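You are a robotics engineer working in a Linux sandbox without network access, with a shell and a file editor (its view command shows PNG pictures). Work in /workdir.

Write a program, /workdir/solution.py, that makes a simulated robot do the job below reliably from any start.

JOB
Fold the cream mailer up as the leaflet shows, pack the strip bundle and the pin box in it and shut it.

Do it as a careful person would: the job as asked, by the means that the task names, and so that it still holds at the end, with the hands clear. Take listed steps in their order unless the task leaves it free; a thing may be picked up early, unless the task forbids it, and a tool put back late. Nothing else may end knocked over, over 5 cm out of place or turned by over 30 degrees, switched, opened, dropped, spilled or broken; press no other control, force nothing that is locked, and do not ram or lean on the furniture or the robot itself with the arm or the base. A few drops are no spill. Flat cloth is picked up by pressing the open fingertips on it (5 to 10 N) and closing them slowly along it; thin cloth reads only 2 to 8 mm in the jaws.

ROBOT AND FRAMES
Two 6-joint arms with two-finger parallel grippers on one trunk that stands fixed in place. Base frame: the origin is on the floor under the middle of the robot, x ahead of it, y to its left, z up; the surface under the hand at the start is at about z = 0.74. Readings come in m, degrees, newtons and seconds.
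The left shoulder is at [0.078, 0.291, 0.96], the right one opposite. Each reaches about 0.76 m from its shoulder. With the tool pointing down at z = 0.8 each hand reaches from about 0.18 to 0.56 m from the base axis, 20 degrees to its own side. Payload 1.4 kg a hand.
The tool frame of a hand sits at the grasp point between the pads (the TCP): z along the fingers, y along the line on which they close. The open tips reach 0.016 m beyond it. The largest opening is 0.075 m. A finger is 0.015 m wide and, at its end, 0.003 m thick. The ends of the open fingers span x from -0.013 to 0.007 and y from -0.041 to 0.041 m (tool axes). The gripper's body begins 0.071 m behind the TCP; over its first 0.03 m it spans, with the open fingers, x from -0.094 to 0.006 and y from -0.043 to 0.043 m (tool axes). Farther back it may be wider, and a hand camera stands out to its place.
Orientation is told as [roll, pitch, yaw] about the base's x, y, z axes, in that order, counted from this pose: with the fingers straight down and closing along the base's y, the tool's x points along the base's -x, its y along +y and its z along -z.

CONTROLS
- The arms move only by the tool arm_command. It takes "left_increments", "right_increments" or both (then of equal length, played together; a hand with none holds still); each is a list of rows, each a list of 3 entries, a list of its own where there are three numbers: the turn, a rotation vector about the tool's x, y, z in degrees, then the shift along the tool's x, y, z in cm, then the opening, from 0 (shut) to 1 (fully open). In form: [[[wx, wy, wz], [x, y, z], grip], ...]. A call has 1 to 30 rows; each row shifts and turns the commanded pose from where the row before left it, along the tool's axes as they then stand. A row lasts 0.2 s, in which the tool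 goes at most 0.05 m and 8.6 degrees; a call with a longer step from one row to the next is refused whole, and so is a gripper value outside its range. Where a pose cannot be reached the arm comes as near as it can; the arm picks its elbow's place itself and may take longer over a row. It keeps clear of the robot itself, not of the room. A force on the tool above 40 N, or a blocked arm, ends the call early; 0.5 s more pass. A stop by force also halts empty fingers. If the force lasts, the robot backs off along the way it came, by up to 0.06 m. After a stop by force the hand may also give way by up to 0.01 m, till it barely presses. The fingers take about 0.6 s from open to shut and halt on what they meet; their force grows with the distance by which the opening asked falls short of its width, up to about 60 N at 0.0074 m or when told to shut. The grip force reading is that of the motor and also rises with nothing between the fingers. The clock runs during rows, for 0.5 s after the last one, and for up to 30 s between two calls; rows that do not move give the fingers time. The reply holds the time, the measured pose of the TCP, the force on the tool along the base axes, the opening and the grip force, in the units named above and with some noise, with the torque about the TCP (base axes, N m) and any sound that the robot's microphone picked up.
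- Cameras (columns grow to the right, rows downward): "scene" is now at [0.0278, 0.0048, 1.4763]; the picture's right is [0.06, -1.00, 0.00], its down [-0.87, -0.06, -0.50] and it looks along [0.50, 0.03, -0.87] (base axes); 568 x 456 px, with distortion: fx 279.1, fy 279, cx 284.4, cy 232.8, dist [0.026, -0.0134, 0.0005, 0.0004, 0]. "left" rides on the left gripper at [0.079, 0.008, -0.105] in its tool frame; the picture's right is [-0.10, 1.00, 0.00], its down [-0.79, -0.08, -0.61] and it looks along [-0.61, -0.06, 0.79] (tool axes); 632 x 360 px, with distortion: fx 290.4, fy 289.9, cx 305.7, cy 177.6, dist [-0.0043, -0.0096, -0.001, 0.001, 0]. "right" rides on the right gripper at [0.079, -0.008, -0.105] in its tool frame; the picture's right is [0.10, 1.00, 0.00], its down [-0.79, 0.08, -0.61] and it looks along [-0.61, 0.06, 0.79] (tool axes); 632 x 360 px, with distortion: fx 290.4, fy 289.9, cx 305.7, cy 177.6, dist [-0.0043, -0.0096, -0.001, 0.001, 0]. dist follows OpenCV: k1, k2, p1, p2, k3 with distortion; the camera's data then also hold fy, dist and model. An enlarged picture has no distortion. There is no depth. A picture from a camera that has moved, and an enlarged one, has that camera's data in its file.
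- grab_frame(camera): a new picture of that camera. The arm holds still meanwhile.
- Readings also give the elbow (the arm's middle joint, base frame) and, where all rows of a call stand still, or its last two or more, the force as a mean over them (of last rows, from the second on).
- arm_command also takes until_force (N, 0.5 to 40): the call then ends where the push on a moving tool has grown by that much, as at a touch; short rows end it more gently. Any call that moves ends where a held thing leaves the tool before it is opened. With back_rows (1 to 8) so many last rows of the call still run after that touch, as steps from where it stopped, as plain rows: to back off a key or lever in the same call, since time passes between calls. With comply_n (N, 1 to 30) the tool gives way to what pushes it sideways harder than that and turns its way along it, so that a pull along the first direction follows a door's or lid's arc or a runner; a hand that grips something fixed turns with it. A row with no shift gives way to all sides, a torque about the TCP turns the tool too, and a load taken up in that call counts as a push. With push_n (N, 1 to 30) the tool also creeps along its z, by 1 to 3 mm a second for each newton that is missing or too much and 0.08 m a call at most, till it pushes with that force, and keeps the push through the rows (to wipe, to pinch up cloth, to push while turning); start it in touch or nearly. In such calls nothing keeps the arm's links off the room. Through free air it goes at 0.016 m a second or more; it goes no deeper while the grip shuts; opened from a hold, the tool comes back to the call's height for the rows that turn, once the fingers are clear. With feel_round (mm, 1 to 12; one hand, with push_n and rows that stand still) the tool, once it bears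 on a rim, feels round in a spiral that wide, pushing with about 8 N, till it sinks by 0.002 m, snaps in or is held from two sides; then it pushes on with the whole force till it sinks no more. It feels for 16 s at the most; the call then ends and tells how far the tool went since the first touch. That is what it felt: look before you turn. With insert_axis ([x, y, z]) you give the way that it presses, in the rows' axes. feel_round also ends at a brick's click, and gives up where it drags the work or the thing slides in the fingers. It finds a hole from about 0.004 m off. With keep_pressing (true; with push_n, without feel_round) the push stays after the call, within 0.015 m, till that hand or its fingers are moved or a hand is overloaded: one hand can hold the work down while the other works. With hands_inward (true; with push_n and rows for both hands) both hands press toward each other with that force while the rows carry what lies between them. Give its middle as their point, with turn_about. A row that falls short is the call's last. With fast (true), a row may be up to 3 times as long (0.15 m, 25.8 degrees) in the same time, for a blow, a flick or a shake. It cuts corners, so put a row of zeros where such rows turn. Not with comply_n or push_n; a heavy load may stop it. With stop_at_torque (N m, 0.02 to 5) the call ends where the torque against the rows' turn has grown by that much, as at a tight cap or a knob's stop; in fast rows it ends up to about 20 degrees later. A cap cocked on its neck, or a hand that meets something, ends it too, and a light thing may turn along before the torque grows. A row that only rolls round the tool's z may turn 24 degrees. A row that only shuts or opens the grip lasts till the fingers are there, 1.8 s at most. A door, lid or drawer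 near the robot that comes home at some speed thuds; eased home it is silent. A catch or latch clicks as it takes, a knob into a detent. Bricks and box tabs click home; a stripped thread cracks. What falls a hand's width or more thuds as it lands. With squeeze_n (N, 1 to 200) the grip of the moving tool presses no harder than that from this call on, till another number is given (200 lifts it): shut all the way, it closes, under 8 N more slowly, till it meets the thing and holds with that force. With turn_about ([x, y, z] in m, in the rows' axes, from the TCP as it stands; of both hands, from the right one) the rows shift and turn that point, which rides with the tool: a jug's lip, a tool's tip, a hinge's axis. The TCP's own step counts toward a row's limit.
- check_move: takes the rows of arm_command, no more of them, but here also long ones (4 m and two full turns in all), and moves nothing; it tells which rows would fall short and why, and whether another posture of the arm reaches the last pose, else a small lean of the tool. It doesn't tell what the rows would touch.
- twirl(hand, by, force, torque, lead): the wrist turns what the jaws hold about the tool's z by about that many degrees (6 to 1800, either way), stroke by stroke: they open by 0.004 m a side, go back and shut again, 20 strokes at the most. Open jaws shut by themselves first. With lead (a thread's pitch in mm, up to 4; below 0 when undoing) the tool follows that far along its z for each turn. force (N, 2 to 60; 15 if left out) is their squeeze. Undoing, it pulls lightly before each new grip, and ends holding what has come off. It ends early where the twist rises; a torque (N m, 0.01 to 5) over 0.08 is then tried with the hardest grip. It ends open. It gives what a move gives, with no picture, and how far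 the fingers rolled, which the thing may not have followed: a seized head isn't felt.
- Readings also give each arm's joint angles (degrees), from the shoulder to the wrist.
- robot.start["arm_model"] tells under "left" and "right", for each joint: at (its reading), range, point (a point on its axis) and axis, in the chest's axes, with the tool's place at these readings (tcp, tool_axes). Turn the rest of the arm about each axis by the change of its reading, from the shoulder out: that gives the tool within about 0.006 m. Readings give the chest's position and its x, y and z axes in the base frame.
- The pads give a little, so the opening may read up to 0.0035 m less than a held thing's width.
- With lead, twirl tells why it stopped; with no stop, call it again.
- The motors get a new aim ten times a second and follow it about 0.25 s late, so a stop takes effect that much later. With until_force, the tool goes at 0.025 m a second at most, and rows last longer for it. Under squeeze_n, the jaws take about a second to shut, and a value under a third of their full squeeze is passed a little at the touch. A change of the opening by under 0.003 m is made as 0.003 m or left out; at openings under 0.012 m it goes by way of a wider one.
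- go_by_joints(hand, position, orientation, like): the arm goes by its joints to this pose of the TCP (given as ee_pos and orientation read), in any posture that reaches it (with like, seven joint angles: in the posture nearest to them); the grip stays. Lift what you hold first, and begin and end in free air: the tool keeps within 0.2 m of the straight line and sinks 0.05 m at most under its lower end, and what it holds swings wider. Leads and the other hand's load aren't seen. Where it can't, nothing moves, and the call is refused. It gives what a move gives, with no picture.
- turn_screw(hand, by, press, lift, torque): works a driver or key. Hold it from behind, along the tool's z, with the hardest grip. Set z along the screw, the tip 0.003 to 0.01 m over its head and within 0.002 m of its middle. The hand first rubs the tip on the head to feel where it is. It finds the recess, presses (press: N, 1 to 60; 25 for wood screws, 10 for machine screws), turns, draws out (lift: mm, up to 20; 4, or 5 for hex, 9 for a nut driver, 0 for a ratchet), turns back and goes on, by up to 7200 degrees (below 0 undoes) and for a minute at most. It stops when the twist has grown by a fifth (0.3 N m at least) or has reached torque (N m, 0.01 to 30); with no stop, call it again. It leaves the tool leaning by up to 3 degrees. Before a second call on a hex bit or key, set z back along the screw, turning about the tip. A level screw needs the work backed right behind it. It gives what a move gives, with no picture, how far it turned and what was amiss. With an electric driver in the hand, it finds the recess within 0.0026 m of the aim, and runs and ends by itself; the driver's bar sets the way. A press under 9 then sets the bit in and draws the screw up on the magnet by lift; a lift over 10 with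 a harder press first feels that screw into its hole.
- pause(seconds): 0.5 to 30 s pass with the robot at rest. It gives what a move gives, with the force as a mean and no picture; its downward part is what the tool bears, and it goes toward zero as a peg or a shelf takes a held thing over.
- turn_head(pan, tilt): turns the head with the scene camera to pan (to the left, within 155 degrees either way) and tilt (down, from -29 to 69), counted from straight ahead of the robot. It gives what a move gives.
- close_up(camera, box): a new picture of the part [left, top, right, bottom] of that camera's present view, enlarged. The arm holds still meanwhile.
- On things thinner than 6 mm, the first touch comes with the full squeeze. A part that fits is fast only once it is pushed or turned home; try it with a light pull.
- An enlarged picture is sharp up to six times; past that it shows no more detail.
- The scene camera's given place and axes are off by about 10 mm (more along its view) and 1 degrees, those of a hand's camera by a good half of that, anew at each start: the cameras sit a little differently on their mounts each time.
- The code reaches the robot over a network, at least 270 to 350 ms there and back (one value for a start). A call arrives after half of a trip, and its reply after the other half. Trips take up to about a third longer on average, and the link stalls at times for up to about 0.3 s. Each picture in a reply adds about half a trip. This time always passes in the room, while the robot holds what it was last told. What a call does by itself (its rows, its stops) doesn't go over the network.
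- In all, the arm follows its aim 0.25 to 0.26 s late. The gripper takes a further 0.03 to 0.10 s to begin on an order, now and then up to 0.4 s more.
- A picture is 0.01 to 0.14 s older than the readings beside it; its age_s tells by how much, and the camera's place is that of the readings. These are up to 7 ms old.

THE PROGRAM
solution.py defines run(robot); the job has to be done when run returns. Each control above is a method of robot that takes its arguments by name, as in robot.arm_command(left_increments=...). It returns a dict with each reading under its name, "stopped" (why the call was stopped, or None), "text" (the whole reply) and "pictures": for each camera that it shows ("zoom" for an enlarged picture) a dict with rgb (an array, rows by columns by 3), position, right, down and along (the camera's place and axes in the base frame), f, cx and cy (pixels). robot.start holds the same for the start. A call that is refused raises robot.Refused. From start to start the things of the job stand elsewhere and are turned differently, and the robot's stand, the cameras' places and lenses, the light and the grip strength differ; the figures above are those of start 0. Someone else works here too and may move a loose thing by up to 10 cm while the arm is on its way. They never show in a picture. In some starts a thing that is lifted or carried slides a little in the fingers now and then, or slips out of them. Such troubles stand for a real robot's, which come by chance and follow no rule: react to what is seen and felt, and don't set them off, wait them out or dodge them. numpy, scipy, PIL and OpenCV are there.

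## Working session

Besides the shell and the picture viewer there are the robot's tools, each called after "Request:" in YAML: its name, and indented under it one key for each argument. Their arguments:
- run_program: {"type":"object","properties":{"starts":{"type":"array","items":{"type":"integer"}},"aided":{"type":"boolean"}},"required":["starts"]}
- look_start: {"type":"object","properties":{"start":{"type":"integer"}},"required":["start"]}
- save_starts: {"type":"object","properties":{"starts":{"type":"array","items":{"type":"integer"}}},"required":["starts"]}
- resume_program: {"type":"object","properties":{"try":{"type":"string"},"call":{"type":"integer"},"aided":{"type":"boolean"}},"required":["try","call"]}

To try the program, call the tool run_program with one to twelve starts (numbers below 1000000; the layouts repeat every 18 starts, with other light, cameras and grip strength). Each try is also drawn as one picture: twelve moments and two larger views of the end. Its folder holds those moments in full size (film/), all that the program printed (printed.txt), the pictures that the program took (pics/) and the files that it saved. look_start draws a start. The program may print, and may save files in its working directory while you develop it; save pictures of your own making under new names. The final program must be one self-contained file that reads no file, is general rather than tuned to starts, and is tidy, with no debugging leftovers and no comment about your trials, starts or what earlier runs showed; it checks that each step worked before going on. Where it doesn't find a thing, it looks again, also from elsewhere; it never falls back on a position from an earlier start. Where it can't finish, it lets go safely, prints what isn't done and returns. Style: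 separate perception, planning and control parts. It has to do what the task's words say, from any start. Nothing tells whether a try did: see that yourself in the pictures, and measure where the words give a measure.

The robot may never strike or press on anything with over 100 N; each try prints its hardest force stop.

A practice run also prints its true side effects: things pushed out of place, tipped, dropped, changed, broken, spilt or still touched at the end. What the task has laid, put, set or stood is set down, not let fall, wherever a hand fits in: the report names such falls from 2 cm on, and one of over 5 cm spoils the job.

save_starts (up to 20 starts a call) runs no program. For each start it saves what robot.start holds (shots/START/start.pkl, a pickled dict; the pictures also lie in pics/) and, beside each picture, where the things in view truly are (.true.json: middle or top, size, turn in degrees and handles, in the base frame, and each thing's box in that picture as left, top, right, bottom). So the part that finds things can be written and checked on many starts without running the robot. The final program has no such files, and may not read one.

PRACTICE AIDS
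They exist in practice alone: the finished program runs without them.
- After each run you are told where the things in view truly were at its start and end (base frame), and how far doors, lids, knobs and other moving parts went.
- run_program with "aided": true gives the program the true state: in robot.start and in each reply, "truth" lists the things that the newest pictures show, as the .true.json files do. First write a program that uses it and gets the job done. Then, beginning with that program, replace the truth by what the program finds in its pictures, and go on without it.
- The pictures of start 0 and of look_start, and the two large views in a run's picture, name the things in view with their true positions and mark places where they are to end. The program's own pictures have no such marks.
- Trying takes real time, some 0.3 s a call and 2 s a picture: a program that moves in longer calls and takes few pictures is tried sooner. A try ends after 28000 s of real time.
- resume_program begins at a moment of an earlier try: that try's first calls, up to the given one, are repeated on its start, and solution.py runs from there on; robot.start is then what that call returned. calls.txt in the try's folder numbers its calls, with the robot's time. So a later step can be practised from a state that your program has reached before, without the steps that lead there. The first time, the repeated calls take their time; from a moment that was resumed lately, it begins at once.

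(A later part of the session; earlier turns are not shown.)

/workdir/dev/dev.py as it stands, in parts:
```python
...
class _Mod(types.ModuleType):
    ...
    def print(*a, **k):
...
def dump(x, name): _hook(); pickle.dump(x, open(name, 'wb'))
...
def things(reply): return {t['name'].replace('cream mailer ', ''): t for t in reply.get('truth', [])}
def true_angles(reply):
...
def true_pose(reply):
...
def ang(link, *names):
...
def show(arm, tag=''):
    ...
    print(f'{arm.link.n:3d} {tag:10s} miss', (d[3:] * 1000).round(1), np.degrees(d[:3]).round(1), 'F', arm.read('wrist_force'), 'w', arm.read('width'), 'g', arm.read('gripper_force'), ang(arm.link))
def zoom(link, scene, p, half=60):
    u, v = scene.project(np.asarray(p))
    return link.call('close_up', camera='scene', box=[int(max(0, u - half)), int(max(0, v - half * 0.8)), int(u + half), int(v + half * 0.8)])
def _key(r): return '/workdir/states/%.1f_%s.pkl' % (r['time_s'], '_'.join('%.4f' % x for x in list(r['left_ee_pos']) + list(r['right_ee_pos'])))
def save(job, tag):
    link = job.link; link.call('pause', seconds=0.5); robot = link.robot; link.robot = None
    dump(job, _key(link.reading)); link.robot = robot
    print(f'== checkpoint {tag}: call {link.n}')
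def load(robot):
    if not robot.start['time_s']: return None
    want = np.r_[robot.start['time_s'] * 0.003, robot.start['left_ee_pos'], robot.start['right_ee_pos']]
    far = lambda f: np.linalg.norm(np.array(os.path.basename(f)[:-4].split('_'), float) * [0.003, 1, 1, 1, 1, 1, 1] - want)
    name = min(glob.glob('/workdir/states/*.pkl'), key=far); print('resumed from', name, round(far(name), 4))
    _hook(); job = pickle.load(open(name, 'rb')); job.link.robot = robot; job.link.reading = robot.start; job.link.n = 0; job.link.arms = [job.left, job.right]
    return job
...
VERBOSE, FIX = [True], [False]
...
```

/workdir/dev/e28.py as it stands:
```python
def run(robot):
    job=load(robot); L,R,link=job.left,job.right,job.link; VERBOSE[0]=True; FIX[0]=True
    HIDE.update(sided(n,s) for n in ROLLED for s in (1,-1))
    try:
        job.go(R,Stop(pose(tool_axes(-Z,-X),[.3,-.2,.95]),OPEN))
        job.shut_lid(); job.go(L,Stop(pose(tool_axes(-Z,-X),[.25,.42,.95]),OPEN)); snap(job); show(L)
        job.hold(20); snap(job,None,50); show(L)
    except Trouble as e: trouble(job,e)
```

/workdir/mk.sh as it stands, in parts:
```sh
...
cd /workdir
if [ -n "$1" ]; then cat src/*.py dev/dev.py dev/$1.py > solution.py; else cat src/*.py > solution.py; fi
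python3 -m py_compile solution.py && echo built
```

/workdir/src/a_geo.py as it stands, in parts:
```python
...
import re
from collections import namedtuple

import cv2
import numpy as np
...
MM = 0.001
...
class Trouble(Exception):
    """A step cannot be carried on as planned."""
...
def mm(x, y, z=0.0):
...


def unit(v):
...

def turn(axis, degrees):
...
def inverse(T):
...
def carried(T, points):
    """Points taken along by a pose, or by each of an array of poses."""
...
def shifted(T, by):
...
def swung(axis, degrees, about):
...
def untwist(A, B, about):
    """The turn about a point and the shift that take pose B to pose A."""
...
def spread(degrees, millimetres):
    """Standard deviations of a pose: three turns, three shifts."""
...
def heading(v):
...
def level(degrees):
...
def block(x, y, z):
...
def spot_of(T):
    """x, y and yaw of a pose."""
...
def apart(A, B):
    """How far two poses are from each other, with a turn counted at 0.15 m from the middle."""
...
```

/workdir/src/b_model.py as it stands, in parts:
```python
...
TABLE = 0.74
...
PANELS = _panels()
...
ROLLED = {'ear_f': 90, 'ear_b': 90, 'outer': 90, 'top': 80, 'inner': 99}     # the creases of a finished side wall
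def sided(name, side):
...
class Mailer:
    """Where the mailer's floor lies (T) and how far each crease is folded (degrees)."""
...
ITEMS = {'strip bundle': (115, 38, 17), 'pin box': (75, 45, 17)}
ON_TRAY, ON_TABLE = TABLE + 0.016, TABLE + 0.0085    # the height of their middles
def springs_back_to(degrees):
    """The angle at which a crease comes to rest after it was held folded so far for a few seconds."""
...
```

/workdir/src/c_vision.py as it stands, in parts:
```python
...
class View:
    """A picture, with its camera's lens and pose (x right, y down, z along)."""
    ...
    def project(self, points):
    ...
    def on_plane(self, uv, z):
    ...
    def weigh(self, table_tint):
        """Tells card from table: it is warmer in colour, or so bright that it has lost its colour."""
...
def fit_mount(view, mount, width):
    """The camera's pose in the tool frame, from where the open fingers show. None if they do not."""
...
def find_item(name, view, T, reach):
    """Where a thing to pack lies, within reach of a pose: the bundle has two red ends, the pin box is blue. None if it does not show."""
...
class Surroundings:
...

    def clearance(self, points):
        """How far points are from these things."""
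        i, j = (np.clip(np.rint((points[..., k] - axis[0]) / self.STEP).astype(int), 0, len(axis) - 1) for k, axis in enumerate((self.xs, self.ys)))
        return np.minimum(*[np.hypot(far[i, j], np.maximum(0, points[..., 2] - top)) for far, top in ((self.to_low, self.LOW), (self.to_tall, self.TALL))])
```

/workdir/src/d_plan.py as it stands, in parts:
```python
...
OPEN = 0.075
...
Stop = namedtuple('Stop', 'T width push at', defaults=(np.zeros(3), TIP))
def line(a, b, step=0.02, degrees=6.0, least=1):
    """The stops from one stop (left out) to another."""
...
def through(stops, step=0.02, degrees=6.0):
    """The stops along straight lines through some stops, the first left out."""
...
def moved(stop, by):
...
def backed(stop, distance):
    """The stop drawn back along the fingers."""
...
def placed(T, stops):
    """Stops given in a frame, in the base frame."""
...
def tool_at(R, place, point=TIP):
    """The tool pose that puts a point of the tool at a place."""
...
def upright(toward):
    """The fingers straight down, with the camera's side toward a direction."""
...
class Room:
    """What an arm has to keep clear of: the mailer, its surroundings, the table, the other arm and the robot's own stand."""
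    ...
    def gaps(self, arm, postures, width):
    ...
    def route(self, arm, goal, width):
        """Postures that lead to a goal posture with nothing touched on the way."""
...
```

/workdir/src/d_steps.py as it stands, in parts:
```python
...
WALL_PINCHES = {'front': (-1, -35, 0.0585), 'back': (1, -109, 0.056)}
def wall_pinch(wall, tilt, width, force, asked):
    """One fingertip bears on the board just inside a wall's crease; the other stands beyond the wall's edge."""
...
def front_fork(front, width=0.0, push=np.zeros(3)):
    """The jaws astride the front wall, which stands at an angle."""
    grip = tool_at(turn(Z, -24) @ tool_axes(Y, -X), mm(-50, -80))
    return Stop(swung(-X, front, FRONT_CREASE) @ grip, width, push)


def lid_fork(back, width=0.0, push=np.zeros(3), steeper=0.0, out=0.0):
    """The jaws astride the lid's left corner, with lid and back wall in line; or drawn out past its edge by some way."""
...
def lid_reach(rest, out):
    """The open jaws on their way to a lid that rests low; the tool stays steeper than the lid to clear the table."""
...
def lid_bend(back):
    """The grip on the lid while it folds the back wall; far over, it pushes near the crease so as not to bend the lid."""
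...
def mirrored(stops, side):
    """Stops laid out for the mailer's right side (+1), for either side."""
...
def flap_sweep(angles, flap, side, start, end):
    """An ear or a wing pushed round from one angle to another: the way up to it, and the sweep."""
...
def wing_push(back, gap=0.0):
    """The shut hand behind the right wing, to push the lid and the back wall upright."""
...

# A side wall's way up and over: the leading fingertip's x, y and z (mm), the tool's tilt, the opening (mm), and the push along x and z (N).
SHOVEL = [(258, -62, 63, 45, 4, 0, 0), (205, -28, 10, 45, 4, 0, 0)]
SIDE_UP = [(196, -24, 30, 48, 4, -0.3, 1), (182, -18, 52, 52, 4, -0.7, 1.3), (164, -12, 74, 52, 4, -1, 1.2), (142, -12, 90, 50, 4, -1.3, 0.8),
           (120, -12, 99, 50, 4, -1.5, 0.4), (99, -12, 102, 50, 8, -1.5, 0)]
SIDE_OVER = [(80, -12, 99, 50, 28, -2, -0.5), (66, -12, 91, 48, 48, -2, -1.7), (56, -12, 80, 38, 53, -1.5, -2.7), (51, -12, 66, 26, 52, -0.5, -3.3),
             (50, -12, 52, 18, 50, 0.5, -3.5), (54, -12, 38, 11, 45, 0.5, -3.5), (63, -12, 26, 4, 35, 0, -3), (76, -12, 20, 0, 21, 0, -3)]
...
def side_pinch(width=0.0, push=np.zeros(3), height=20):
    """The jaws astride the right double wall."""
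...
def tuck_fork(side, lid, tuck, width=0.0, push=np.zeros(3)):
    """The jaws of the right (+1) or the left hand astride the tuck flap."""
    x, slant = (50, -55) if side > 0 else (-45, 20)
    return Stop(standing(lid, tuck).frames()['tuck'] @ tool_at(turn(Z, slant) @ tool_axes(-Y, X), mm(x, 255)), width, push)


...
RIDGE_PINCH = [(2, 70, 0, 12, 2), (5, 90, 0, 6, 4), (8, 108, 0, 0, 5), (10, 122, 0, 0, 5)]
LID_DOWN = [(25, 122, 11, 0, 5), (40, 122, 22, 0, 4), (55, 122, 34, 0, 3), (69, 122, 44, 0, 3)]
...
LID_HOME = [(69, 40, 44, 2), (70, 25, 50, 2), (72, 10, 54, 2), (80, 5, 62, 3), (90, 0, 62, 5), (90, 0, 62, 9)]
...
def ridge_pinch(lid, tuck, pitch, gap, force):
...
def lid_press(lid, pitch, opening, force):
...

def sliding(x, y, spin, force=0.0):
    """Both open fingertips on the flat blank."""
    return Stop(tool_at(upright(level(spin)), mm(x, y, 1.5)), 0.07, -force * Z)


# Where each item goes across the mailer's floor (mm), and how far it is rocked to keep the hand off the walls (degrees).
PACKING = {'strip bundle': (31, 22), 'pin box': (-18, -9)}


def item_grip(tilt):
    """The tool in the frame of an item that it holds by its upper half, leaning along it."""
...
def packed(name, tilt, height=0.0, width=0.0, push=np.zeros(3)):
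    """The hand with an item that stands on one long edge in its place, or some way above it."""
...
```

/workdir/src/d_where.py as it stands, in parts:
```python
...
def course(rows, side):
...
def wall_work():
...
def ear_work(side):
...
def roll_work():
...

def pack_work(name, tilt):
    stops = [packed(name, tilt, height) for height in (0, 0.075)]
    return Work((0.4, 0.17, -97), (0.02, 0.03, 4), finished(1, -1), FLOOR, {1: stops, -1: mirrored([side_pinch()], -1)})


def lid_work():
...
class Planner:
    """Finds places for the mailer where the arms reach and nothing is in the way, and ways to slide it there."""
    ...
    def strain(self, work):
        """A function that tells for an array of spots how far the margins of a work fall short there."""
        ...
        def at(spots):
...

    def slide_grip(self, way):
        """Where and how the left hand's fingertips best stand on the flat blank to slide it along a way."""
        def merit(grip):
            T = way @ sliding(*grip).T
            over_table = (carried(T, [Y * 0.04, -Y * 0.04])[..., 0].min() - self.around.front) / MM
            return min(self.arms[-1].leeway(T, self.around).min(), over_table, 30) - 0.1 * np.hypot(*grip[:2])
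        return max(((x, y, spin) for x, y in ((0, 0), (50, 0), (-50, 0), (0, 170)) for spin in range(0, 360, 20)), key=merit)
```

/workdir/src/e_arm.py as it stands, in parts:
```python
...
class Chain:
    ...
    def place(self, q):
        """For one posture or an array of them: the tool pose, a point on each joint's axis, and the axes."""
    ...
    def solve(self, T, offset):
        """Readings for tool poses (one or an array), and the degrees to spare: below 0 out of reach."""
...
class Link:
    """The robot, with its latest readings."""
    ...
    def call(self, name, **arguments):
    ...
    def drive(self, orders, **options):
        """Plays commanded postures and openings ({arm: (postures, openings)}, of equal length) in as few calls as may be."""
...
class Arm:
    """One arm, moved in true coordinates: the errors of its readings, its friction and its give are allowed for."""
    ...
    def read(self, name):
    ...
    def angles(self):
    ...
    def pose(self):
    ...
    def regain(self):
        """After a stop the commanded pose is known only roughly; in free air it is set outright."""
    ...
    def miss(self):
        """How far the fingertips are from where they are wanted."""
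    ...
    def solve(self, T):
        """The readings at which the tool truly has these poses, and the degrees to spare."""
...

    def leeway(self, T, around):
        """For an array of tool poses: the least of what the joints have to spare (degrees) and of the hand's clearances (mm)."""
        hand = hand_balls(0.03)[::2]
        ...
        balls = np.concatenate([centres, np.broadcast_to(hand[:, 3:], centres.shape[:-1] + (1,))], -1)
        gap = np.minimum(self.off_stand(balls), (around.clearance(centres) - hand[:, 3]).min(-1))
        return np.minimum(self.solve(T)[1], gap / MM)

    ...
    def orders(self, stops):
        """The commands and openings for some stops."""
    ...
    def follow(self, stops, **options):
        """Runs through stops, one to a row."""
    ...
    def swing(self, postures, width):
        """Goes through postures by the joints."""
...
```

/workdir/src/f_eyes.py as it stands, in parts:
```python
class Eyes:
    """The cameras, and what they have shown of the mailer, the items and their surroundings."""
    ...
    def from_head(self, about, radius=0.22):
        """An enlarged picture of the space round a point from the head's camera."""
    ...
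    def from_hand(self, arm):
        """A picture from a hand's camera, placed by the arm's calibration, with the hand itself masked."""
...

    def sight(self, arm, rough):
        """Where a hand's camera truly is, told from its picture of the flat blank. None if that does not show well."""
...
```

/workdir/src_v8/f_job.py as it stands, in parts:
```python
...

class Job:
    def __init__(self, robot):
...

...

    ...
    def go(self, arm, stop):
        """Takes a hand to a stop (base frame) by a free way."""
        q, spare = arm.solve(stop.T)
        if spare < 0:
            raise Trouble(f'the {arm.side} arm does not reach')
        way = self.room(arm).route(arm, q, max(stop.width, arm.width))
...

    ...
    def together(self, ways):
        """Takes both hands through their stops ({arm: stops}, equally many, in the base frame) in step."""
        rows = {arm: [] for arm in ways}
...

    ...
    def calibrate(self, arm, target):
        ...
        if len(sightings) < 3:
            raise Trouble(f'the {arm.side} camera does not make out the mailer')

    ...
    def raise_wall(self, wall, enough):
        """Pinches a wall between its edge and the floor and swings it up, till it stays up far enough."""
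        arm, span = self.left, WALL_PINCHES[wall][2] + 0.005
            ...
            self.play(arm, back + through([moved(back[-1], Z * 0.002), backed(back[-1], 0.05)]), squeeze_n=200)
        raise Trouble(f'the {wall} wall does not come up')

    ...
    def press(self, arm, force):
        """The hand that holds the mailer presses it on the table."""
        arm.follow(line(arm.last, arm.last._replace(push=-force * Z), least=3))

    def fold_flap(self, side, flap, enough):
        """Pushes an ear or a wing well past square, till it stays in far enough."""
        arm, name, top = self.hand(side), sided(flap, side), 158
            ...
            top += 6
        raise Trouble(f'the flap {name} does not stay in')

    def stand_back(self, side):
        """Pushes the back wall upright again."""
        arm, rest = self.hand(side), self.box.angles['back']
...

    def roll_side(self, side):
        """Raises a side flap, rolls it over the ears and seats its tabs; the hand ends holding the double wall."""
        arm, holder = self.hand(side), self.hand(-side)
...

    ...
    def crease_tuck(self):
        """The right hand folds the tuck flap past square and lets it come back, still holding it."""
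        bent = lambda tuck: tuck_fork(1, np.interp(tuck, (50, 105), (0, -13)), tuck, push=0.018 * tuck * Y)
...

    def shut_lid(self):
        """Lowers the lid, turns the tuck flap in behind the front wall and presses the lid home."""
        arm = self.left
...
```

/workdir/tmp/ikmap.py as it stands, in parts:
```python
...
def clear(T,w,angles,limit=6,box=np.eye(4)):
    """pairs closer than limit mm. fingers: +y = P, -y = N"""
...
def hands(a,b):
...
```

```bash
cd /workdir && git init -q 2>/dev/null; rm -rf .git; rm src/f_job.py && python3 - <<'E'
def sub(f,a,b,n=1):
    s=open(f).read(); assert s.count(a)>=1,(f,a); open(f,'w').write(s.replace(a,b) if n==0 else s.replace(a,b,n))
sub('src/d_where.py','''def pack_work(name, tilt):
    stops = [packed(name, tilt, height) for height in (0, 0.075)]
''','''def pack_work(tilts):
    stops = [packed(name, tilt, height) for name, tilt in tilts.items() for height in (0, OVER_WALL)]
''')
sub('src/d_where.py','''    def slide_grip(self, way):''','''    def pick(self, item):
        """The item's pose, seen from the end that the right hand best comes from, and the tool's tilt; the more tilt, the farther it reaches."""
        def merit(choice):
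            T = choice[0] @ item_grip(choice[1])
            spare = self.arms[1].leeway(np.array([T, shifted(T, Z * OVER_WALL)]), self.around, low=False).min()
            return 8 * min(spare - 8, 0) + 0.1 * min(spare, 40) + choice[1]
        return max(((item @ pose(turn(Z, end), 0), tilt) for end in (0, 180) for tilt in (34, 26, 18, 10, 0)), key=merit)

    def slide_grip(self, way):''')
sub('src/d_steps.py','''PACKING = {'strip bundle': (31, 22), 'pin box': (-18, -9)}
''','''PACKING = {'strip bundle': (31, 22), 'pin box': (-18, -9)}
OVER_WALL = 0.072
''')
sub('src/e_arm.py','def leeway(self, T, around):','def leeway(self, T, around, low=True):')
sub('src/e_arm.py','around.clearance(centres) - hand','around.clearance(centres, low) - hand')
sub('src/c_vision.py','''    def clearance(self, points):
        """How far points are from these things."""
        i, j = (np.clip(np.rint((points[..., k] - axis[0]) / self.STEP).astype(int), 0, len(axis) - 1) for k, axis in enumerate((self.xs, self.ys)))
        return np.minimum(*[np.hypot(far[i, j], np.maximum(0, points[..., 2] - top)) for far, top in ((self.to_low, self.LOW), (self.to_tall, self.TALL))])
''','''    def cells(self, points):
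        return tuple(np.clip(np.rint((points[..., k] - axis[0]) / self.STEP).astype(int), 0, len(axis) - 1) for k, axis in enumerate((self.xs, self.ys)))

    def clearance(self, points, low=True):
        """How far points are from these things, or from the tall ones alone."""
        cells, kinds = self.cells(points), [(self.to_tall, self.TALL)] + low * [(self.to_low, self.LOW)]
        return np.min([np.hypot(far[cells], np.maximum(0, points[..., 2] - top)) for far, top in kinds], 0)
''')
sub('src/f_eyes.py','''    def sight(self''','''    def find(self, name, arm=None):
        """Where an item lies: by a hand's camera if one is given and shows it, else by the head's, near its last place or anywhere."""
        last = self.items[name]
        pictures = [lambda: self.from_head(last[:3, 3]), lambda: self.from_head(np.array([0.4, 0, TABLE]), 0.5)]
        for take, reach in zip(([lambda: self.from_hand(arm)] + pictures)[arm is None:], (0.06, 0.15, 0.5)[arm is None:]):
            view = take()
            T = find_item(name, view, last, reach)
            if T is not None:
                T[2, 3] = ON_TRAY if self.around.to_low[self.around.cells(T[:3, 3])] == 0 else ON_TABLE
                self.items[name] = T = find_item(name, view, T, 0.012, T) 
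                return T
        raise Trouble(f'the {name} is not to be seen')

    def sight(self''')
sub('src/f_eyes.py','''                self.items[name] = T = find_item(name, view, T, 0.012, T) 
                return T
''','''                T[:3, 3] = view.on_plane(view.project(T[:3, 3] * [1, 1, 0] + Z * last[2, 3]), T[2, 3])
                self.items[name] = T if T[:3, 0] @ last[:3, 0] > 0 else T @ pose(turn(Z, 180), 0)
                return self.items[name]
''')
E
cat > src/g_job.py <<'E'
# Where a hand looks from for its calibration: tilt aside, tilt outward, roll (degrees), distance (m).
CALIBRATION_LOOKS = [(0, 10, 0, 0.25), (35, 10, 70, 0.23), (30, 30, -60, 0.22), (-35, 10, -80, 0.23), (-30, 30, 60, 0.22), (0, 35, 0, 0.2)]


class Job:
    def __init__(self, robot):
        self.link = Link(robot)
        self.hands = {-1: Arm(self.link, 'left'), 1: Arm(self.link, 'right')}
        self.left, self.right = self.hands.values()
        self.eyes, self.planner = Eyes(self.link), None
        self.grips = {}
        self.pans = cycle((12, 0, 25))

    @property
    def box(self):
        return self.eyes.box

    # ------------------------------------------------------------ moving

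    def wait(self, seconds):
        self.link.call('pause', seconds=seconds)

    def room(self, arm):
        return Room(self.box, self.eyes.around, self.right if arm is self.left else self.left)

    def go(self, arm, stop):
        """Takes a hand to a stop (base frame) by a free way."""
        q, spare = arm.solve(stop.T)
        if spare < 0:
            raise Trouble(f'the {arm.side} arm does not reach')
        arm.swing(self.room(arm).route(arm, q, max(stop.width, arm.width)) if self.planner else [q], stop.width)
        if arm.adrift or arm.miss() > 0.008:
            arm.regain()

    def park(self, arm):
        out = level(55 * np.sign(arm.base[1]))
        stop = Stop(arm.stand @ pose(upright(-out), arm.base + 0.25 * out + Z), OPEN)
        if apart(stop.T, arm.last.T) > 0.02:
            self.go(arm, stop)

    def approach(self, arm, aim, ranges=None):
        """Takes a hand to the stop that aim() gives in the mailer's frame and looks from there, till the mailer is where it was taken to be."""
        for _ in range(3):
            self.go(arm, placed(self.box.T, [aim()])[0])
            if self.eyes.look(arm, ranges) < 0.015:
                return
        raise Trouble('the mailer does not stay put')

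    def play(self, arm, stops, **options):
        """Runs through stops given in the mailer's frame; the first is gone to in a straight line."""
        stops = placed(self.box.T, stops)
        arm.follow(line(arm.last, stops[0], 0.008, 4) + stops[1:], **options)

    def together(self, ways):
        """Takes both hands through their stops ({arm: stops}, equally many, in the base frame) in step."""
        rows = {arm: [] for arm in ways}
        for legs in zip(*[zip([arm.last] + stops, stops) for arm, stops in ways.items()]):
            count = max(len(line(a, b, 0.012, 4)) for a, b in legs)
            for arm, (a, b) in zip(ways, legs):
                rows[arm] += line(a, b, least=count)
        self.link.drive({arm: arm.orders(stops) for arm, stops in rows.items()})

    def near(self, *names, by=10):
        return {name: (self.box.angles[name] - by, self.box.angles[name] + by) for name in names}

    # ------------------------------------------------------------ gripping the mailer

    def gripped(self, arm, what):
        """Makes sure by the opening that a hand holds what it should."""
        low, high = GRIP_WIDTHS[what]
        self.grips[arm] = what
        if not low < arm.read('width') < high:
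            raise Trouble(f'the {arm.side} hand does not hold the {what}')

    def take(self, arm, what, fork, opening, way, ranges=None):
        """Puts the jaws astride a panel, along the stop that fork(width) gives, and shuts them."""
        if self.grips.get(arm) != what:
            self.let_go(arm)
            self.approach(arm, lambda: backed(fork(opening), way), ranges)
            self.play(arm, through([backed(fork(opening), way), fork(opening), fork(0)], 0.01) + [fork(0)] * 4)
        self.gripped(arm, what)

    def take_front(self):
        """The left hand grips the raised front wall and stands it upright."""
        if self.grips.get(self.left) != 'front wall':
            self.take(self.left, 'front wall', lambda width: front_fork(self.box.angles['front'], width), 0.03, 0.06, {'front': (35, 95)})
            self.play(self.left, [front_fork(angle, push=-4 * Z) for angle in np.linspace(self.box.angles['front'], 90, 8)])
            self.box.angles['front'] = 90

    def take_side(self, side):
        self.take(self.hands[side], 'side wall', lambda width: mirrored([side_pinch(width, height=30)], side)[0], 0.035, 0.06)

    def take_tuck(self, side):
        fork = lambda width: tuck_fork(side, self.box.angles['lid'], self.box.angles['tuck'], width)
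        self.take(self.hands[side], 'tuck flap', fork, 0.04, 0.045, self.near('lid', 'tuck'))

    def press(self, arm, force):
        """The hand that holds the mailer presses it on the table."""
        arm.follow(line(arm.last, arm.last._replace(push=-force * Z), least=3))

    def let_go(self, arm):
        """Opens a hand that holds the mailer and draws it back along its fingers."""
        if arm in self.grips:
            way = 0.045 if self.grips.pop(arm) == 'tuck flap' else 0.065
            opened = [Stop(arm.last.T, width) for width in (arm.width, 0.012, 0.022, 0.03, 0.03)]
            arm.follow(opened + line(opened[-1], backed(opened[-1], way)))

    def carry(self, side, work):
        """The hand that holds the mailer slides it to the best place for a work, once the other hand is off it."""
        arm, goal = self.hands[side], self.planner.place(work)[0]
        self.let_go(self.hands[-side])
        if apart(self.box.T, goal) > 0.008:
            self.park(self.hands[-side])
            held = inverse(self.box.T) @ arm.last.T
            way = self.planner.way(self.box, goal, {side: [Stop(held, 0)]})
            arm.follow([Stop(T @ held, arm.width) for T in way])
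            self.box.T = goal
            self.gripped(arm, self.grips[arm])
            self.eyes.look()

    # ------------------------------------------------------------ getting ready

    def survey(self):
        for arm in self.hands.values():
            self.park(arm)
        self.eyes.survey(next(self.pans))
        self.planner = Planner(self.hands, self.eyes.around)

    def calibrate(self, arm):
        """Learns an arm's errors from its camera's pictures of the flat blank."""
        sightings = []
        for look in CALIBRATION_LOOKS:
            target = self.box.at(0, 0) + 0.06 * unit((arm.base - self.box.at(0, 0)) * [1, 1, 0])
            T = next((T for T in lookouts(arm, target, *look) if arm.solve(T)[1] > 6 and self.room(arm).gaps(arm, arm.solve(T)[0], OPEN)[0] > 0.03), None)
            if T is None:
                continue
            self.go(arm, Stop(T, OPEN))
            if not sightings:
                self.eyes.measure_mount(arm)
            camera = self.eyes.sight(arm, rough=len(sightings) < 2)
            if camera is not None:
                sightings.append((arm.angles(), camera))
                arm.calibrate(sightings)
        self.park(arm)
        if len(sightings) < 4 or self.eyes.look() > 0.005:
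            raise Trouble(f'the {arm.side} camera does not make out the mailer')

    def lay_blank(self):
        """Slides the flat blank, with two fingertips on it, to where its front and back walls are within reach."""
        arm, goal = self.left, self.planner.place(wall_work())[0]
        for _ in range(9):
            if apart(self.box.T, goal) < 0.012:
                return
            way = self.planner.way(self.box, goal, {})[:16]
            grip = self.planner.slide_grip(way)
            hover = moved(sliding(*grip), 0.04 * Z)
            self.approach(arm, lambda: hover)
            way = way @ inverse(way[0]) @ self.box.T
            self.play(arm, through([hover, sliding(*grip)], 0.01) + [sliding(*grip, force) for force in (4, 8, SLIDING_FORCE)])
            arm.follow(slide_stops(way, sliding(*grip, SLIDING_FORCE)))
            self.box.T = way[-1]
            self.play(arm, [sliding(*grip, 5)] + through([sliding(*grip), hover], 0.015))
            self.eyes.look(arm)
        raise Trouble('the blank does not slide')

    # ------------------------------------------------------------ front and back walls

    def raise_wall(self, wall, enough):
        """Pinches a wall between its edge and the floor and swings it up, till it stays up far enough."""
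        arm, span = self.left, WALL_PINCHES[wall][2] + 0.005
        wide = span + (0.008 if wall == 'front' else 0.0055)
        lean = lambda: -3 if wall == 'front' else max(-3, self.box.angles[wall] - 10)
        pinch = lambda tilt, force, opening, asked=None: wall_pinch(wall, tilt, opening, force, asked or opening)
        self.lay_blank()
        for _ in range(7):
            self.approach(arm, lambda: moved(pinch(lean(), 0, wide), Z * 0.055), {wall: (0, 70)})
            rest, start = self.box.angles[wall], lean()
            if rest > enough:
                return
            top, width = min(58, 88 - rest + start), span * math.cos(math.radians(rest - start))
            self.play(arm, [moved(pinch(start, 0, wide), Z * h) for h in (0.045, 0.035, 0.025, 0.017, 0.01, 0.005)]
                      + [pinch(start, force, wide) for force in (0, 7, 14, 20, 20)])
            self.play(arm, [pinch(start, 20, w, width - 0.012) for w in np.linspace(wide - 0.002, width, 5)], squeeze_n=14)
            self.play(arm, [pinch(tilt, 20, width, width - 0.012) for tilt in np.linspace(start, top, 20)])
            self.wait(3)
            self.box.angles[wall] = springs_back_to(top + rest - start)
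            back = [pinch(top + s * (lean() - top), 15, width + s * (wide - width)) for s in np.linspace(0, 1, 9)]
            self.play(arm, back + through([moved(back[-1], Z * 0.002), backed(back[-1], 0.05)]), squeeze_n=200)
        raise Trouble(f'the {wall} wall does not come up')

    def fold_back(self):
        """Grips the raised lid and folds the back wall far past square by it, so that it stays square."""
        arm, rest = self.left, lambda: self.box.angles['back']
        if rest() < 22:
            self.raise_wall('back', 22)
        self.approach(arm, lambda: lid_reach(rest(), 0.055), self.near('back'))
        start = max(rest(), 48)
        self.play(arm, through([lid_reach(rest(), 0.055), lid_reach(rest(), 0)], 0.012))
        self.play(arm, through([lid_reach(rest(), 0), lid_fork(start)], 0.008) + [lid_fork(start)] * 3)
        self.gripped(arm, 'lid')
        self.play(arm, [lid_bend(back) for back in np.r_[np.arange(start, 140, 3.5), np.linspace(140, 156, 10)]])
        self.wait(7)
        self.play(arm, [lid_fork(back, push=-2 * Z) for back in np.linspace(150, 90, 16)] + [lid_fork(90, w) for w in (0.01, 0.03, 0.055, 0.055)]
                  + through([lid_fork(90, 0.055), lid_fork(90, 0.055, out=0.06)], 0.012))
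        self.grips.pop(arm)
        self.box.angles.update({'back': 87, 'ear_b+': -10, 'ear_b-': -10})
        self.eyes.look(arm, {'back': (40, 100)})
        if rest() < 78:
            raise Trouble('the back wall does not stay up')

    # ------------------------------------------------------------ ears and side walls

    def steady(self, side):
        """The other hand holds the mailer down where one side of it can be worked on."""
        if side > 0:
            self.take_front()
        else:
            self.take_side(1)
        self.carry(-side, ear_work(side))
        self.press(self.hands[-side], 10)

    def fold_flap(self, side, flap, enough):
        """Pushes an ear or a wing well past square, till it stays in far enough."""
        arm, name, top = self.hands[side], sided(flap, side), 158
        sweep = lambda start, end: flap_sweep(self.box.angles, flap, side, start, end)
        ranges = lambda: {name: (-30, 115), **self.near(PANELS[name][0], by=12)}
        self.approach(arm, lambda: sweep(self.box.angles[name], top)[0][0], ranges())
        for top in (158, 164, 170):
            if self.box.angles[name] > enough:
                return
            way, stops = sweep(self.box.angles[name], top)
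            self.play(arm, through(way, 0.012) + stops)
            self.wait(5)
            self.box.angles[name] = rest = springs_back_to(top - 6)
            self.play(arm, sweep(top, rest - 10)[1] + through(sweep(rest - 10, top)[0][::-1], 0.012))
            self.eyes.look(arm, ranges())
        if self.box.angles[name] < enough:
            raise Trouble(f'the flap {name} does not stay in')

    def fold_ears(self, side):
        self.steady(side)
        for ear in ('ear_b', 'ear_f'):
            self.fold_flap(side, ear, 82)

    def stand_back(self):
        """Pushes the back wall upright again."""
        arm, rest = self.right, self.box.angles['back']
        way = [backed(wing_push(rest, 0.012), 0.04), wing_push(rest, 0.012)]
        self.go(arm, placed(self.box.T, way)[0])
        self.play(arm, through(way) + [wing_push(back) for back in np.linspace(rest, 95, 10)] + [wing_push(95)] * 3
                  + through([wing_push(95), wing_push(80), backed(wing_push(80), 0.05)], 0.01))
        self.box.angles['back'] = 86

    def roll_side(self, side):
        """Raises a side flap, rolls it over the ears and seats its tabs; the hand ends holding the double wall."""
        arm, holder = self.hands[side], self.hands[-side]
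        pinch = lambda width, force: mirrored([side_pinch(width, -force * Z)], side)[0]
        if holder not in self.grips:
            self.fold_ears(side)
        if side > 0:
            self.stand_back()
        self.approach(arm, lambda: course(SHOVEL, side)[0])
        held = inverse(self.box.T) @ holder.last.T
        tipped = lambda angle: Stop(swung(-side * Y, angle, mm(-93 * side, 0)) @ held, 0.0)
        self.play(holder, [tipped(angle) for angle in (0, 0, 2, 4, 6, 8)])
        self.play(arm, through(course(SHOVEL, side), 0.01))
        self.together({arm: placed(self.box.T, course(SIDE_UP[:2], side)), holder: placed(self.box.T, [tipped(6), tipped(0)])})
        if side > 0:
            self.box.T = self.planner.place(roll_work())[0]
        self.together({arm: placed(self.box.T, course(SIDE_UP[2:3], side)), holder: placed(self.box.T, [tipped(0)])})
        self.press(holder, 8)
        self.play(arm, through(course(SIDE_UP[2:] + SIDE_OVER, side), 0.008, 4))
        self.play(arm, [pinch(width, 3) for width in (0.015, 0.008, 0, 0, 0)] + [pinch(0, force) for force in (6, 9, 12, 12)])
        self.play(arm, [pinch(0, 12)] * 8, squeeze_n=4)
        self.play(arm, [pinch(0, 3)] * 3, squeeze_n=200)
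        self.box.angles.update({sided(name, side): angle for name, angle in ROLLED.items()})
        self.gripped(arm, 'side wall')

    # ------------------------------------------------------------ packing

    def pack(self, name):
        """Takes an item from the tray and sets it down in its place in the mailer."""
        arm, eyes, width = self.right, self.eyes, ITEMS[name][1] * MM
        self.let_go(arm)
        self.park(arm)
        eyes.find(name)
        work = pack_work({other: self.planner.pick(eyes.items[other])[1] for other in list(ITEMS)[list(ITEMS).index(name):]})
        if self.left in self.grips or self.planner.strain(work)(spot_of(self.box.T)) > self.planner.place(work)[1] + 20:
            self.take_side(-1)
            self.carry(-1, work)
            self.let_go(self.left)
        self.park(self.left)
        for _ in range(4):
            item, tilt = self.planner.pick(eyes.items[name])
            self.go(arm, Stop(shifted(item @ item_grip(tilt), 0.06 * Z), OPEN))
            if apart(eyes.items[name], eyes.find(name, arm)) < 0.015:
                break
        else:
            raise Trouble(f'the {name} does not stay put')
        item = min((eyes.items[name] @ pose(turn(Z, end), 0) for end in (0, 180)), key=lambda T: apart(T, item))
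        grip = Stop(item @ item_grip(tilt), OPEN)
        arm.follow(through([arm.last, moved(grip, 0.04 * Z), grip], 0.01) + [grip._replace(width=width + 0.008)] * 2)
        arm.follow([grip._replace(width=0.0)] * 6, squeeze_n=15)
        self.gripped(arm, name)
        arm.follow(line(arm.last, moved(arm.last, 0.04 * Z), 0.01))
        arm.load = np.c_[carried(inverse(item_grip(tilt)), block(np.linspace(-0.4, 0.4, 4) * ITEMS[name][0], (-12, 12), (0,))), np.full(8, 0.012)]
        self.gripped(arm, name)
        over = packed(name, tilt, OVER_WALL)
        self.go(arm, placed(self.box.T, [moved(over, mm(170, -20, 5))])[0])
        self.gripped(arm, name)
        eyes.look()
        self.play(arm, through([moved(over, mm(170, -20, 5)), over], 0.015) + through([over, packed(name, tilt)], 0.008) + [packed(name, tilt, push=-2 * Z)] * 2)
        self.gripped(arm, name)
        self.play(arm, [packed(name, tilt, width=width + w) for w in (0.002, 0.007, 0.007, 0.007)]
                  + line(packed(name, tilt, width=width + 0.007), packed(name, tilt, 0.09, width + 0.007), 0.01), squeeze_n=200)
        arm.load = arm.load[:0]
        del self.grips[arm]

    # ------------------------------------------------------------ the lid

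    def fold_tuck(self):
        """The right hand folds the tuck flap past square and lets it come back, still holding it."""
        self.park(self.right)
        self.take_side(-1)
        self.carry(-1, lid_work())
        self.press(self.left, 8)
        self.take_tuck(1)
        bent = lambda tuck: tuck_fork(1, np.interp(tuck, (50, 105), (0, -13)), tuck, push=0.018 * tuck * Y)
        self.play(self.right, [bent(tuck) for tuck in np.linspace(self.box.angles['tuck'], 105, 24)])
        self.wait(4)
        self.play(self.right, [tuck_fork(1, lid, tuck) for lid, tuck in np.linspace((-10, 100), (0, 48), 12)])
        self.box.angles.update(lid=0, tuck=48)
        self.gripped(self.right, 'tuck flap')

    def fold_wing(self, side):
        self.let_go(self.hands[side])
        self.take_tuck(-side)
        self.press(self.hands[-side], 6)
        self.fold_flap(side, 'wing', 86)

    def shut_lid(self):
        """Lowers the lid, turns the tuck flap in behind the front wall and presses the lid home."""
        arm = self.left
        self.let_go(arm)
        self.park(self.right)
        first = lambda: ridge_pinch(self.box.angles['lid'], self.box.angles['tuck'], 0, 16, 0)
        self.approach(arm, lambda: moved(first(), 0.025 * Z), self.near('lid', 'tuck'))
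        self.play(arm, through([moved(first(), 0.025 * Z), first()] + [ridge_pinch(*row) for row in RIDGE_PINCH + LID_DOWN], 0.005, 3))
        self.play(arm, [lid_press(*LID_HOME[0])] * 2 + through([lid_press(*row) for row in LID_HOME], 0.005, 3))
        self.wait(8)
        self.play(arm, through([lid_press(90, 0, 62, 0), backed(lid_press(90, 0, 62, 0), 0.07)]))
        self.box.angles.update(lid=90, tuck=90)
        self.park(arm)

    def steps(self):
        return [('find the mailer and the things to pack', self.survey), ('calibrate the left arm', self.calibrate, self.left),
                ('slide the blank within reach', self.lay_blank), ('calibrate the right arm', self.calibrate, self.right),
                ('raise the front wall', self.raise_wall, 'front', 42), ('raise the back wall', self.fold_back),
                ('fold the right ears in', self.fold_ears, 1), ('roll the right wall', self.roll_side, 1),
                ('fold the left ears in', self.fold_ears, -1), ('roll the left wall', self.roll_side, -1),
                *[(f'pack the {name}', self.pack, name) for name in ITEMS], ('fold the tuck flap', self.fold_tuck),
                ('fold the left wing', self.fold_wing, -1), ('fold the right wing', self.fold_wing, 1), ('shut the lid', self.shut_lid)]


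E
python3 - <<'E'
def sub(f,a,b,n=1):
    s=open(f).read(); assert s.count(a)>=1,(f,a); open(f,'w').write(s.replace(a,b) if n==0 else s.replace(a,b,n))
import os; os.chdir('/workdir')
sub('src/a_geo.py','from collections import namedtuple\n','from collections import namedtuple\nfrom itertools import cycle\n')
sub('src/d_steps.py','''def sliding(x, y, spin, force=0.0):
    """Both open fingertips on the flat blank."""
    return Stop(tool_at(upright(level(spin)), mm(x, y, 1.5)), 0.07, -force * Z)
''','''SLIDING_FORCE = 12


def sliding(x, y, spin, force=0.0):
    """Both open fingertips on the flat blank."""
    return Stop(tool_at(upright(level(spin)), mm(x, y, 1.5)), 0.07, -force * Z)


def slide_stops(way, grip):
    """The stops, in the base frame, that slide the blank along a way; each pushes ahead against the table's friction."""
    stops = [placed(T, [grip])[0] for T in way]
    steps = np.diff([stop.T[:3, 3] for stop in stops], axis=0)
    return [stop._replace(push=stop.push + 0.27 * SLIDING_FORCE * step / max(0.004, np.linalg.norm(step))) for stop, step in zip(stops[1:], steps)]


def lookouts(arm, target, aside, outward, roll, distance):
    """Tool poses from which a hand's camera looks at a target, the best first."""
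    out = unit((target - arm.base) * [1, 1, 0])
    for share, farther in ((1, 0), (0.8, 0), (1, 0.05), (0.6, 0), (0.8, 0.1), (0.4, 0.05), (0.6, 0.15)):
        R = turn(out, aside * share) @ turn(np.cross(Z, out), -outward * share - 100 * farther) @ turn(Z, roll * share) @ upright(-out)
        T = tool_at(R, target - R @ arm.mount[:3, 2] * (distance + farther), arm.mount[:3, 3])
        yield shifted(T, Z * max(0, TABLE + 0.08 - T[2, 3]))
''')
sub('src/f_eyes.py','''    def sight(self''','''    def measure_mount(self, arm):
        """Puts a hand's camera right by where its open fingers show."""
        mount = fit_mount(View(self.link.call('grab_frame', camera=arm.side)['pictures'][arm.side]), arm.mount, float(arm.read('width')))
        arm.mount = arm.mount if mount is None else mount

    def sight(self''')
sub('src/g_job.py','''class Job:''','''# What the opening reads (m) with a thing in the jaws.
GRIP_WIDTHS = {'front wall': (0.001, 0.005), 'lid': (0.001, 0.005), 'tuck flap': (0.001, 0.005), 'side wall': (0.007, 0.011),
               **{name: ((width - 5) * MM, (width + 3) * MM) for name, (_, width, _) in ITEMS.items()}}


class Job:''')
sub('src/g_job.py','0.2)]\n\n\n# What','0.2)]\n# What')
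s=open('dev/dev.py').read()
i=s.index('def zoom(link'); j=s.index('def _key(r)'); s=s[:i]+s[j:]
i=s.index('P = mm'); s=s[:i]
s=s.replace("job.link.n = 0; job.link.arms = [job.left, job.right]","job.link.n = 0")
s+='''VERBOSE, FIX = [False], [False]
_play = Job.play
def _shown(self, arm, stops, **kw):
    _play(self, arm, stops, **kw)
    if VERBOSE[0]: show(arm, arm.side[0] + ' ' + sys._getframe(1).f_code.co_name[:8])
Job.play = _shown
def slim(v):
    return dict(jpg=cv2.imencode('.png', v.rgb)[1], hidden=np.packbits(v.hidden), **{k: getattr(v, k).copy() for k in ('told', 'T', 'f', 'c', 'dist', 'spread')}, tint=getattr(v, 'tt', 0))
def fat(d):
    T = d['told']; v = View(dict(rgb=cv2.imdecode(d['jpg'], 1), right=T[:3, 0], down=T[:3, 1], along=T[:3, 2], position=T[:3, 3], f=d['f'][0], fy=d['f'][1], cx=d['c'][0], cy=d['c'][1], dist=d['dist']))
    v.T, v.spread = d['T'].copy(), d['spread']; v.hidden = np.unpackbits(d['hidden'])[:v.hidden.size].reshape(v.hidden.shape) > 0
    return v.weigh(d['tint'])
_masked = Eyes.masked
def _kept(self, view, camera):
    v = _masked(self, view, camera); v.tt = self.tints[camera]; KEPT.append((v, slim(v)))
    r = self.link.reading
    TRUTHS.update(things(getattr(self.link, 'truth', {})))
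    return v
KEPT, TRUTHS = [], {}
Eyes.masked = _kept
def true_box(eyes):
    if 'cream mailer' not in TRUTHS: return None
    t = {'truth': [dict(v, name=k) for k, v in TRUTHS.items()]}
    return Mailer(getattr(eyes, 'G', np.eye(4)) @ true_pose(t), {**eyes.box.angles, **true_angles(t)})
_look = Eyes.look
def _looked(self, arm=None, free=None):
    m = self.box; m = Mailer(m.T, m.angles); KEPT.clear(); TRUTHS.clear(); far = _look(self, arm, free); r = self.box; t = true_box(self)
    err = (untwist(r.T, t.T, t.T[:3, 3]) / spread(1, 1))[2:5].round(1) if t else ''
    known = true_angles({'truth': [dict(v, name=k) for k, v in TRUTHS.items()]})
    off = {k: v for k, v in known.items() if k not in (free or {}) and abs(v - r.angles[k]) > 5}
    print(f'{self.link.n:3d}  look {arm.side[0] if arm else "-"}', *[f'{a}/{b}' for a, b in r.support], f'moved {far * 1000:.0f} err', err, ' '.join(f'{n}={r.angles[n]:.0f}({known.get(n, np.nan):.0f})' for n in free or {}), '|', ' '.join(f'{n}={r.angles[n]:.0f}({v:.0f})' for n, v in off.items()))
    dump((dict(T=m.T, angles=m.angles), [d for v, d in KEPT], free, t and dict(T=t.T, angles=t.angles, known=known), sys._getframe(1).f_code.co_name + '/' + sys._getframe(2).f_code.co_name), f'look_{self.link.n:03d}.pkl')
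    if FIX[0] and t and (apart(t.T, r.T) > .006 or any(abs(known.get(k, r.angles[k]) - r.angles[k]) > 5 for k in free or {})):
        print('     FIXED'); self.box = Mailer(t.T if apart(t.T, r.T) > .006 else r.T, {**r.angles, **{k: known[k] for k in free or {} if k in known}}); far = apart(m.T, self.box.T)
    return far
Eyes.look = _looked
_survey = Eyes.survey
def _surveyed(self, pan):
    TRUTHS.clear(); _survey(self, pan); t = true_box(self)
    if t: self.G = self.box.T @ inverse(t.T)
    print('survey', self.box.support, spot_of(self.box.T), 'front', round(self.around.front, 3), [item_err(self, n) for n in ITEMS])
Eyes.survey = _surveyed
def item_err(eyes, n):
    if n not in TRUTHS: return None
    t = TRUTHS[n]; T = eyes.items[n]
    return (*((T[:3, 3] - carried(eyes.G, t['centre'])) * 1000).round().astype(int).tolist(), round((heading(T[:3, 0]) - heading(eyes.G[:3, 0]) - t['yaw'] + 90) % 180 - 90))
_find = Eyes.find
def _found(self, name, arm=None):
    KEPT.clear(); TRUTHS.clear()
    try: T = _find(self, name, arm)
    finally: dump((name, [d for v, d in KEPT], dict(TRUTHS), getattr(self, 'G', None)), f'find_{self.link.n:03d}.pkl')
    print(f'{self.link.n:3d}  find', name, len(KEPT), spot_of(T), item_err(self, name)); return T
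Eyes.find = _found
_place = Planner.place
def _placed(self, work):
    T, c = _place(self, work); print('     place', spot_of(T).round(3).tolist(), round(float(c)), 'strain', round(float(self.strain(work)(spot_of(T))))); return T, c
Planner.place = _placed
_cal = Job.calibrate
def _calibrated(self, arm):
    try: _cal(self, arm)
    finally: print('   cal', arm.side, arm.offset.round(1), (untwist(arm.stand, np.eye(4), arm.base + Z) / spread(1, 1)).round(1))
Job.calibrate = _calibrated
def snap(job, r=.2): job.eyes.from_head(job.box.at(0, 20, 40), r)
def trouble(job, e):
    print('TROUBLE', e, [f'{f.name}:{f.lineno}' for f in traceback.extract_tb(e.__traceback__) if not f.name.startswith('_')])
    if job.box: snap(job, .3); print('    ', ang(job.link) if hasattr(job.link, 'truth') else '', [a.read('width').item() for a in job.link.arms])
def steps(robot, last=99, verbose=(), fix=True):
    job = load(robot) or Job(robot); FIX[0] = fix
    for k, (text, step, *args) in list(enumerate(job.steps()))[getattr(job, 'next', 0):last + 1]:
        print(f'--- {k} {text}  t={job.link.reading["time_s"]:.0f}'); VERBOSE[0] = k in verbose
        try: step(*args)
        except (Trouble, robot.Refused) as e: trouble(job, e); return job
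        job.next = k + 1; save(job, k)
    return job
'''
s=s.replace("    dump(job, _key(link.reading)); link.robot = robot","    reading, truth = link.reading, link.__dict__.pop('truth', None); head = job.eyes.head\n    for k in ('rgb', 'smooth', 'light', 'tint', 'redness', 'warm', 'card', 'blue'): setattr(head, k, None)\n    dump(job, _key(reading)); link.robot = robot\n    if truth: link.truth = truth")
s=s.replace("    print(f'== checkpoint {tag}: call {link.n}')","    print(f'== checkpoint {tag}: call {link.n}'); dump(job.eyes.around, 'around.pkl') if tag == 0 else 0")
open('dev/dev.py','w').write(s)
open('dev/s0.py','w').write("def run(robot):\n    steps(robot, 0)\n")
E
mkdir -p states_old && mv states/* states_old/; ./mk.sh s0
```

```text
built
```

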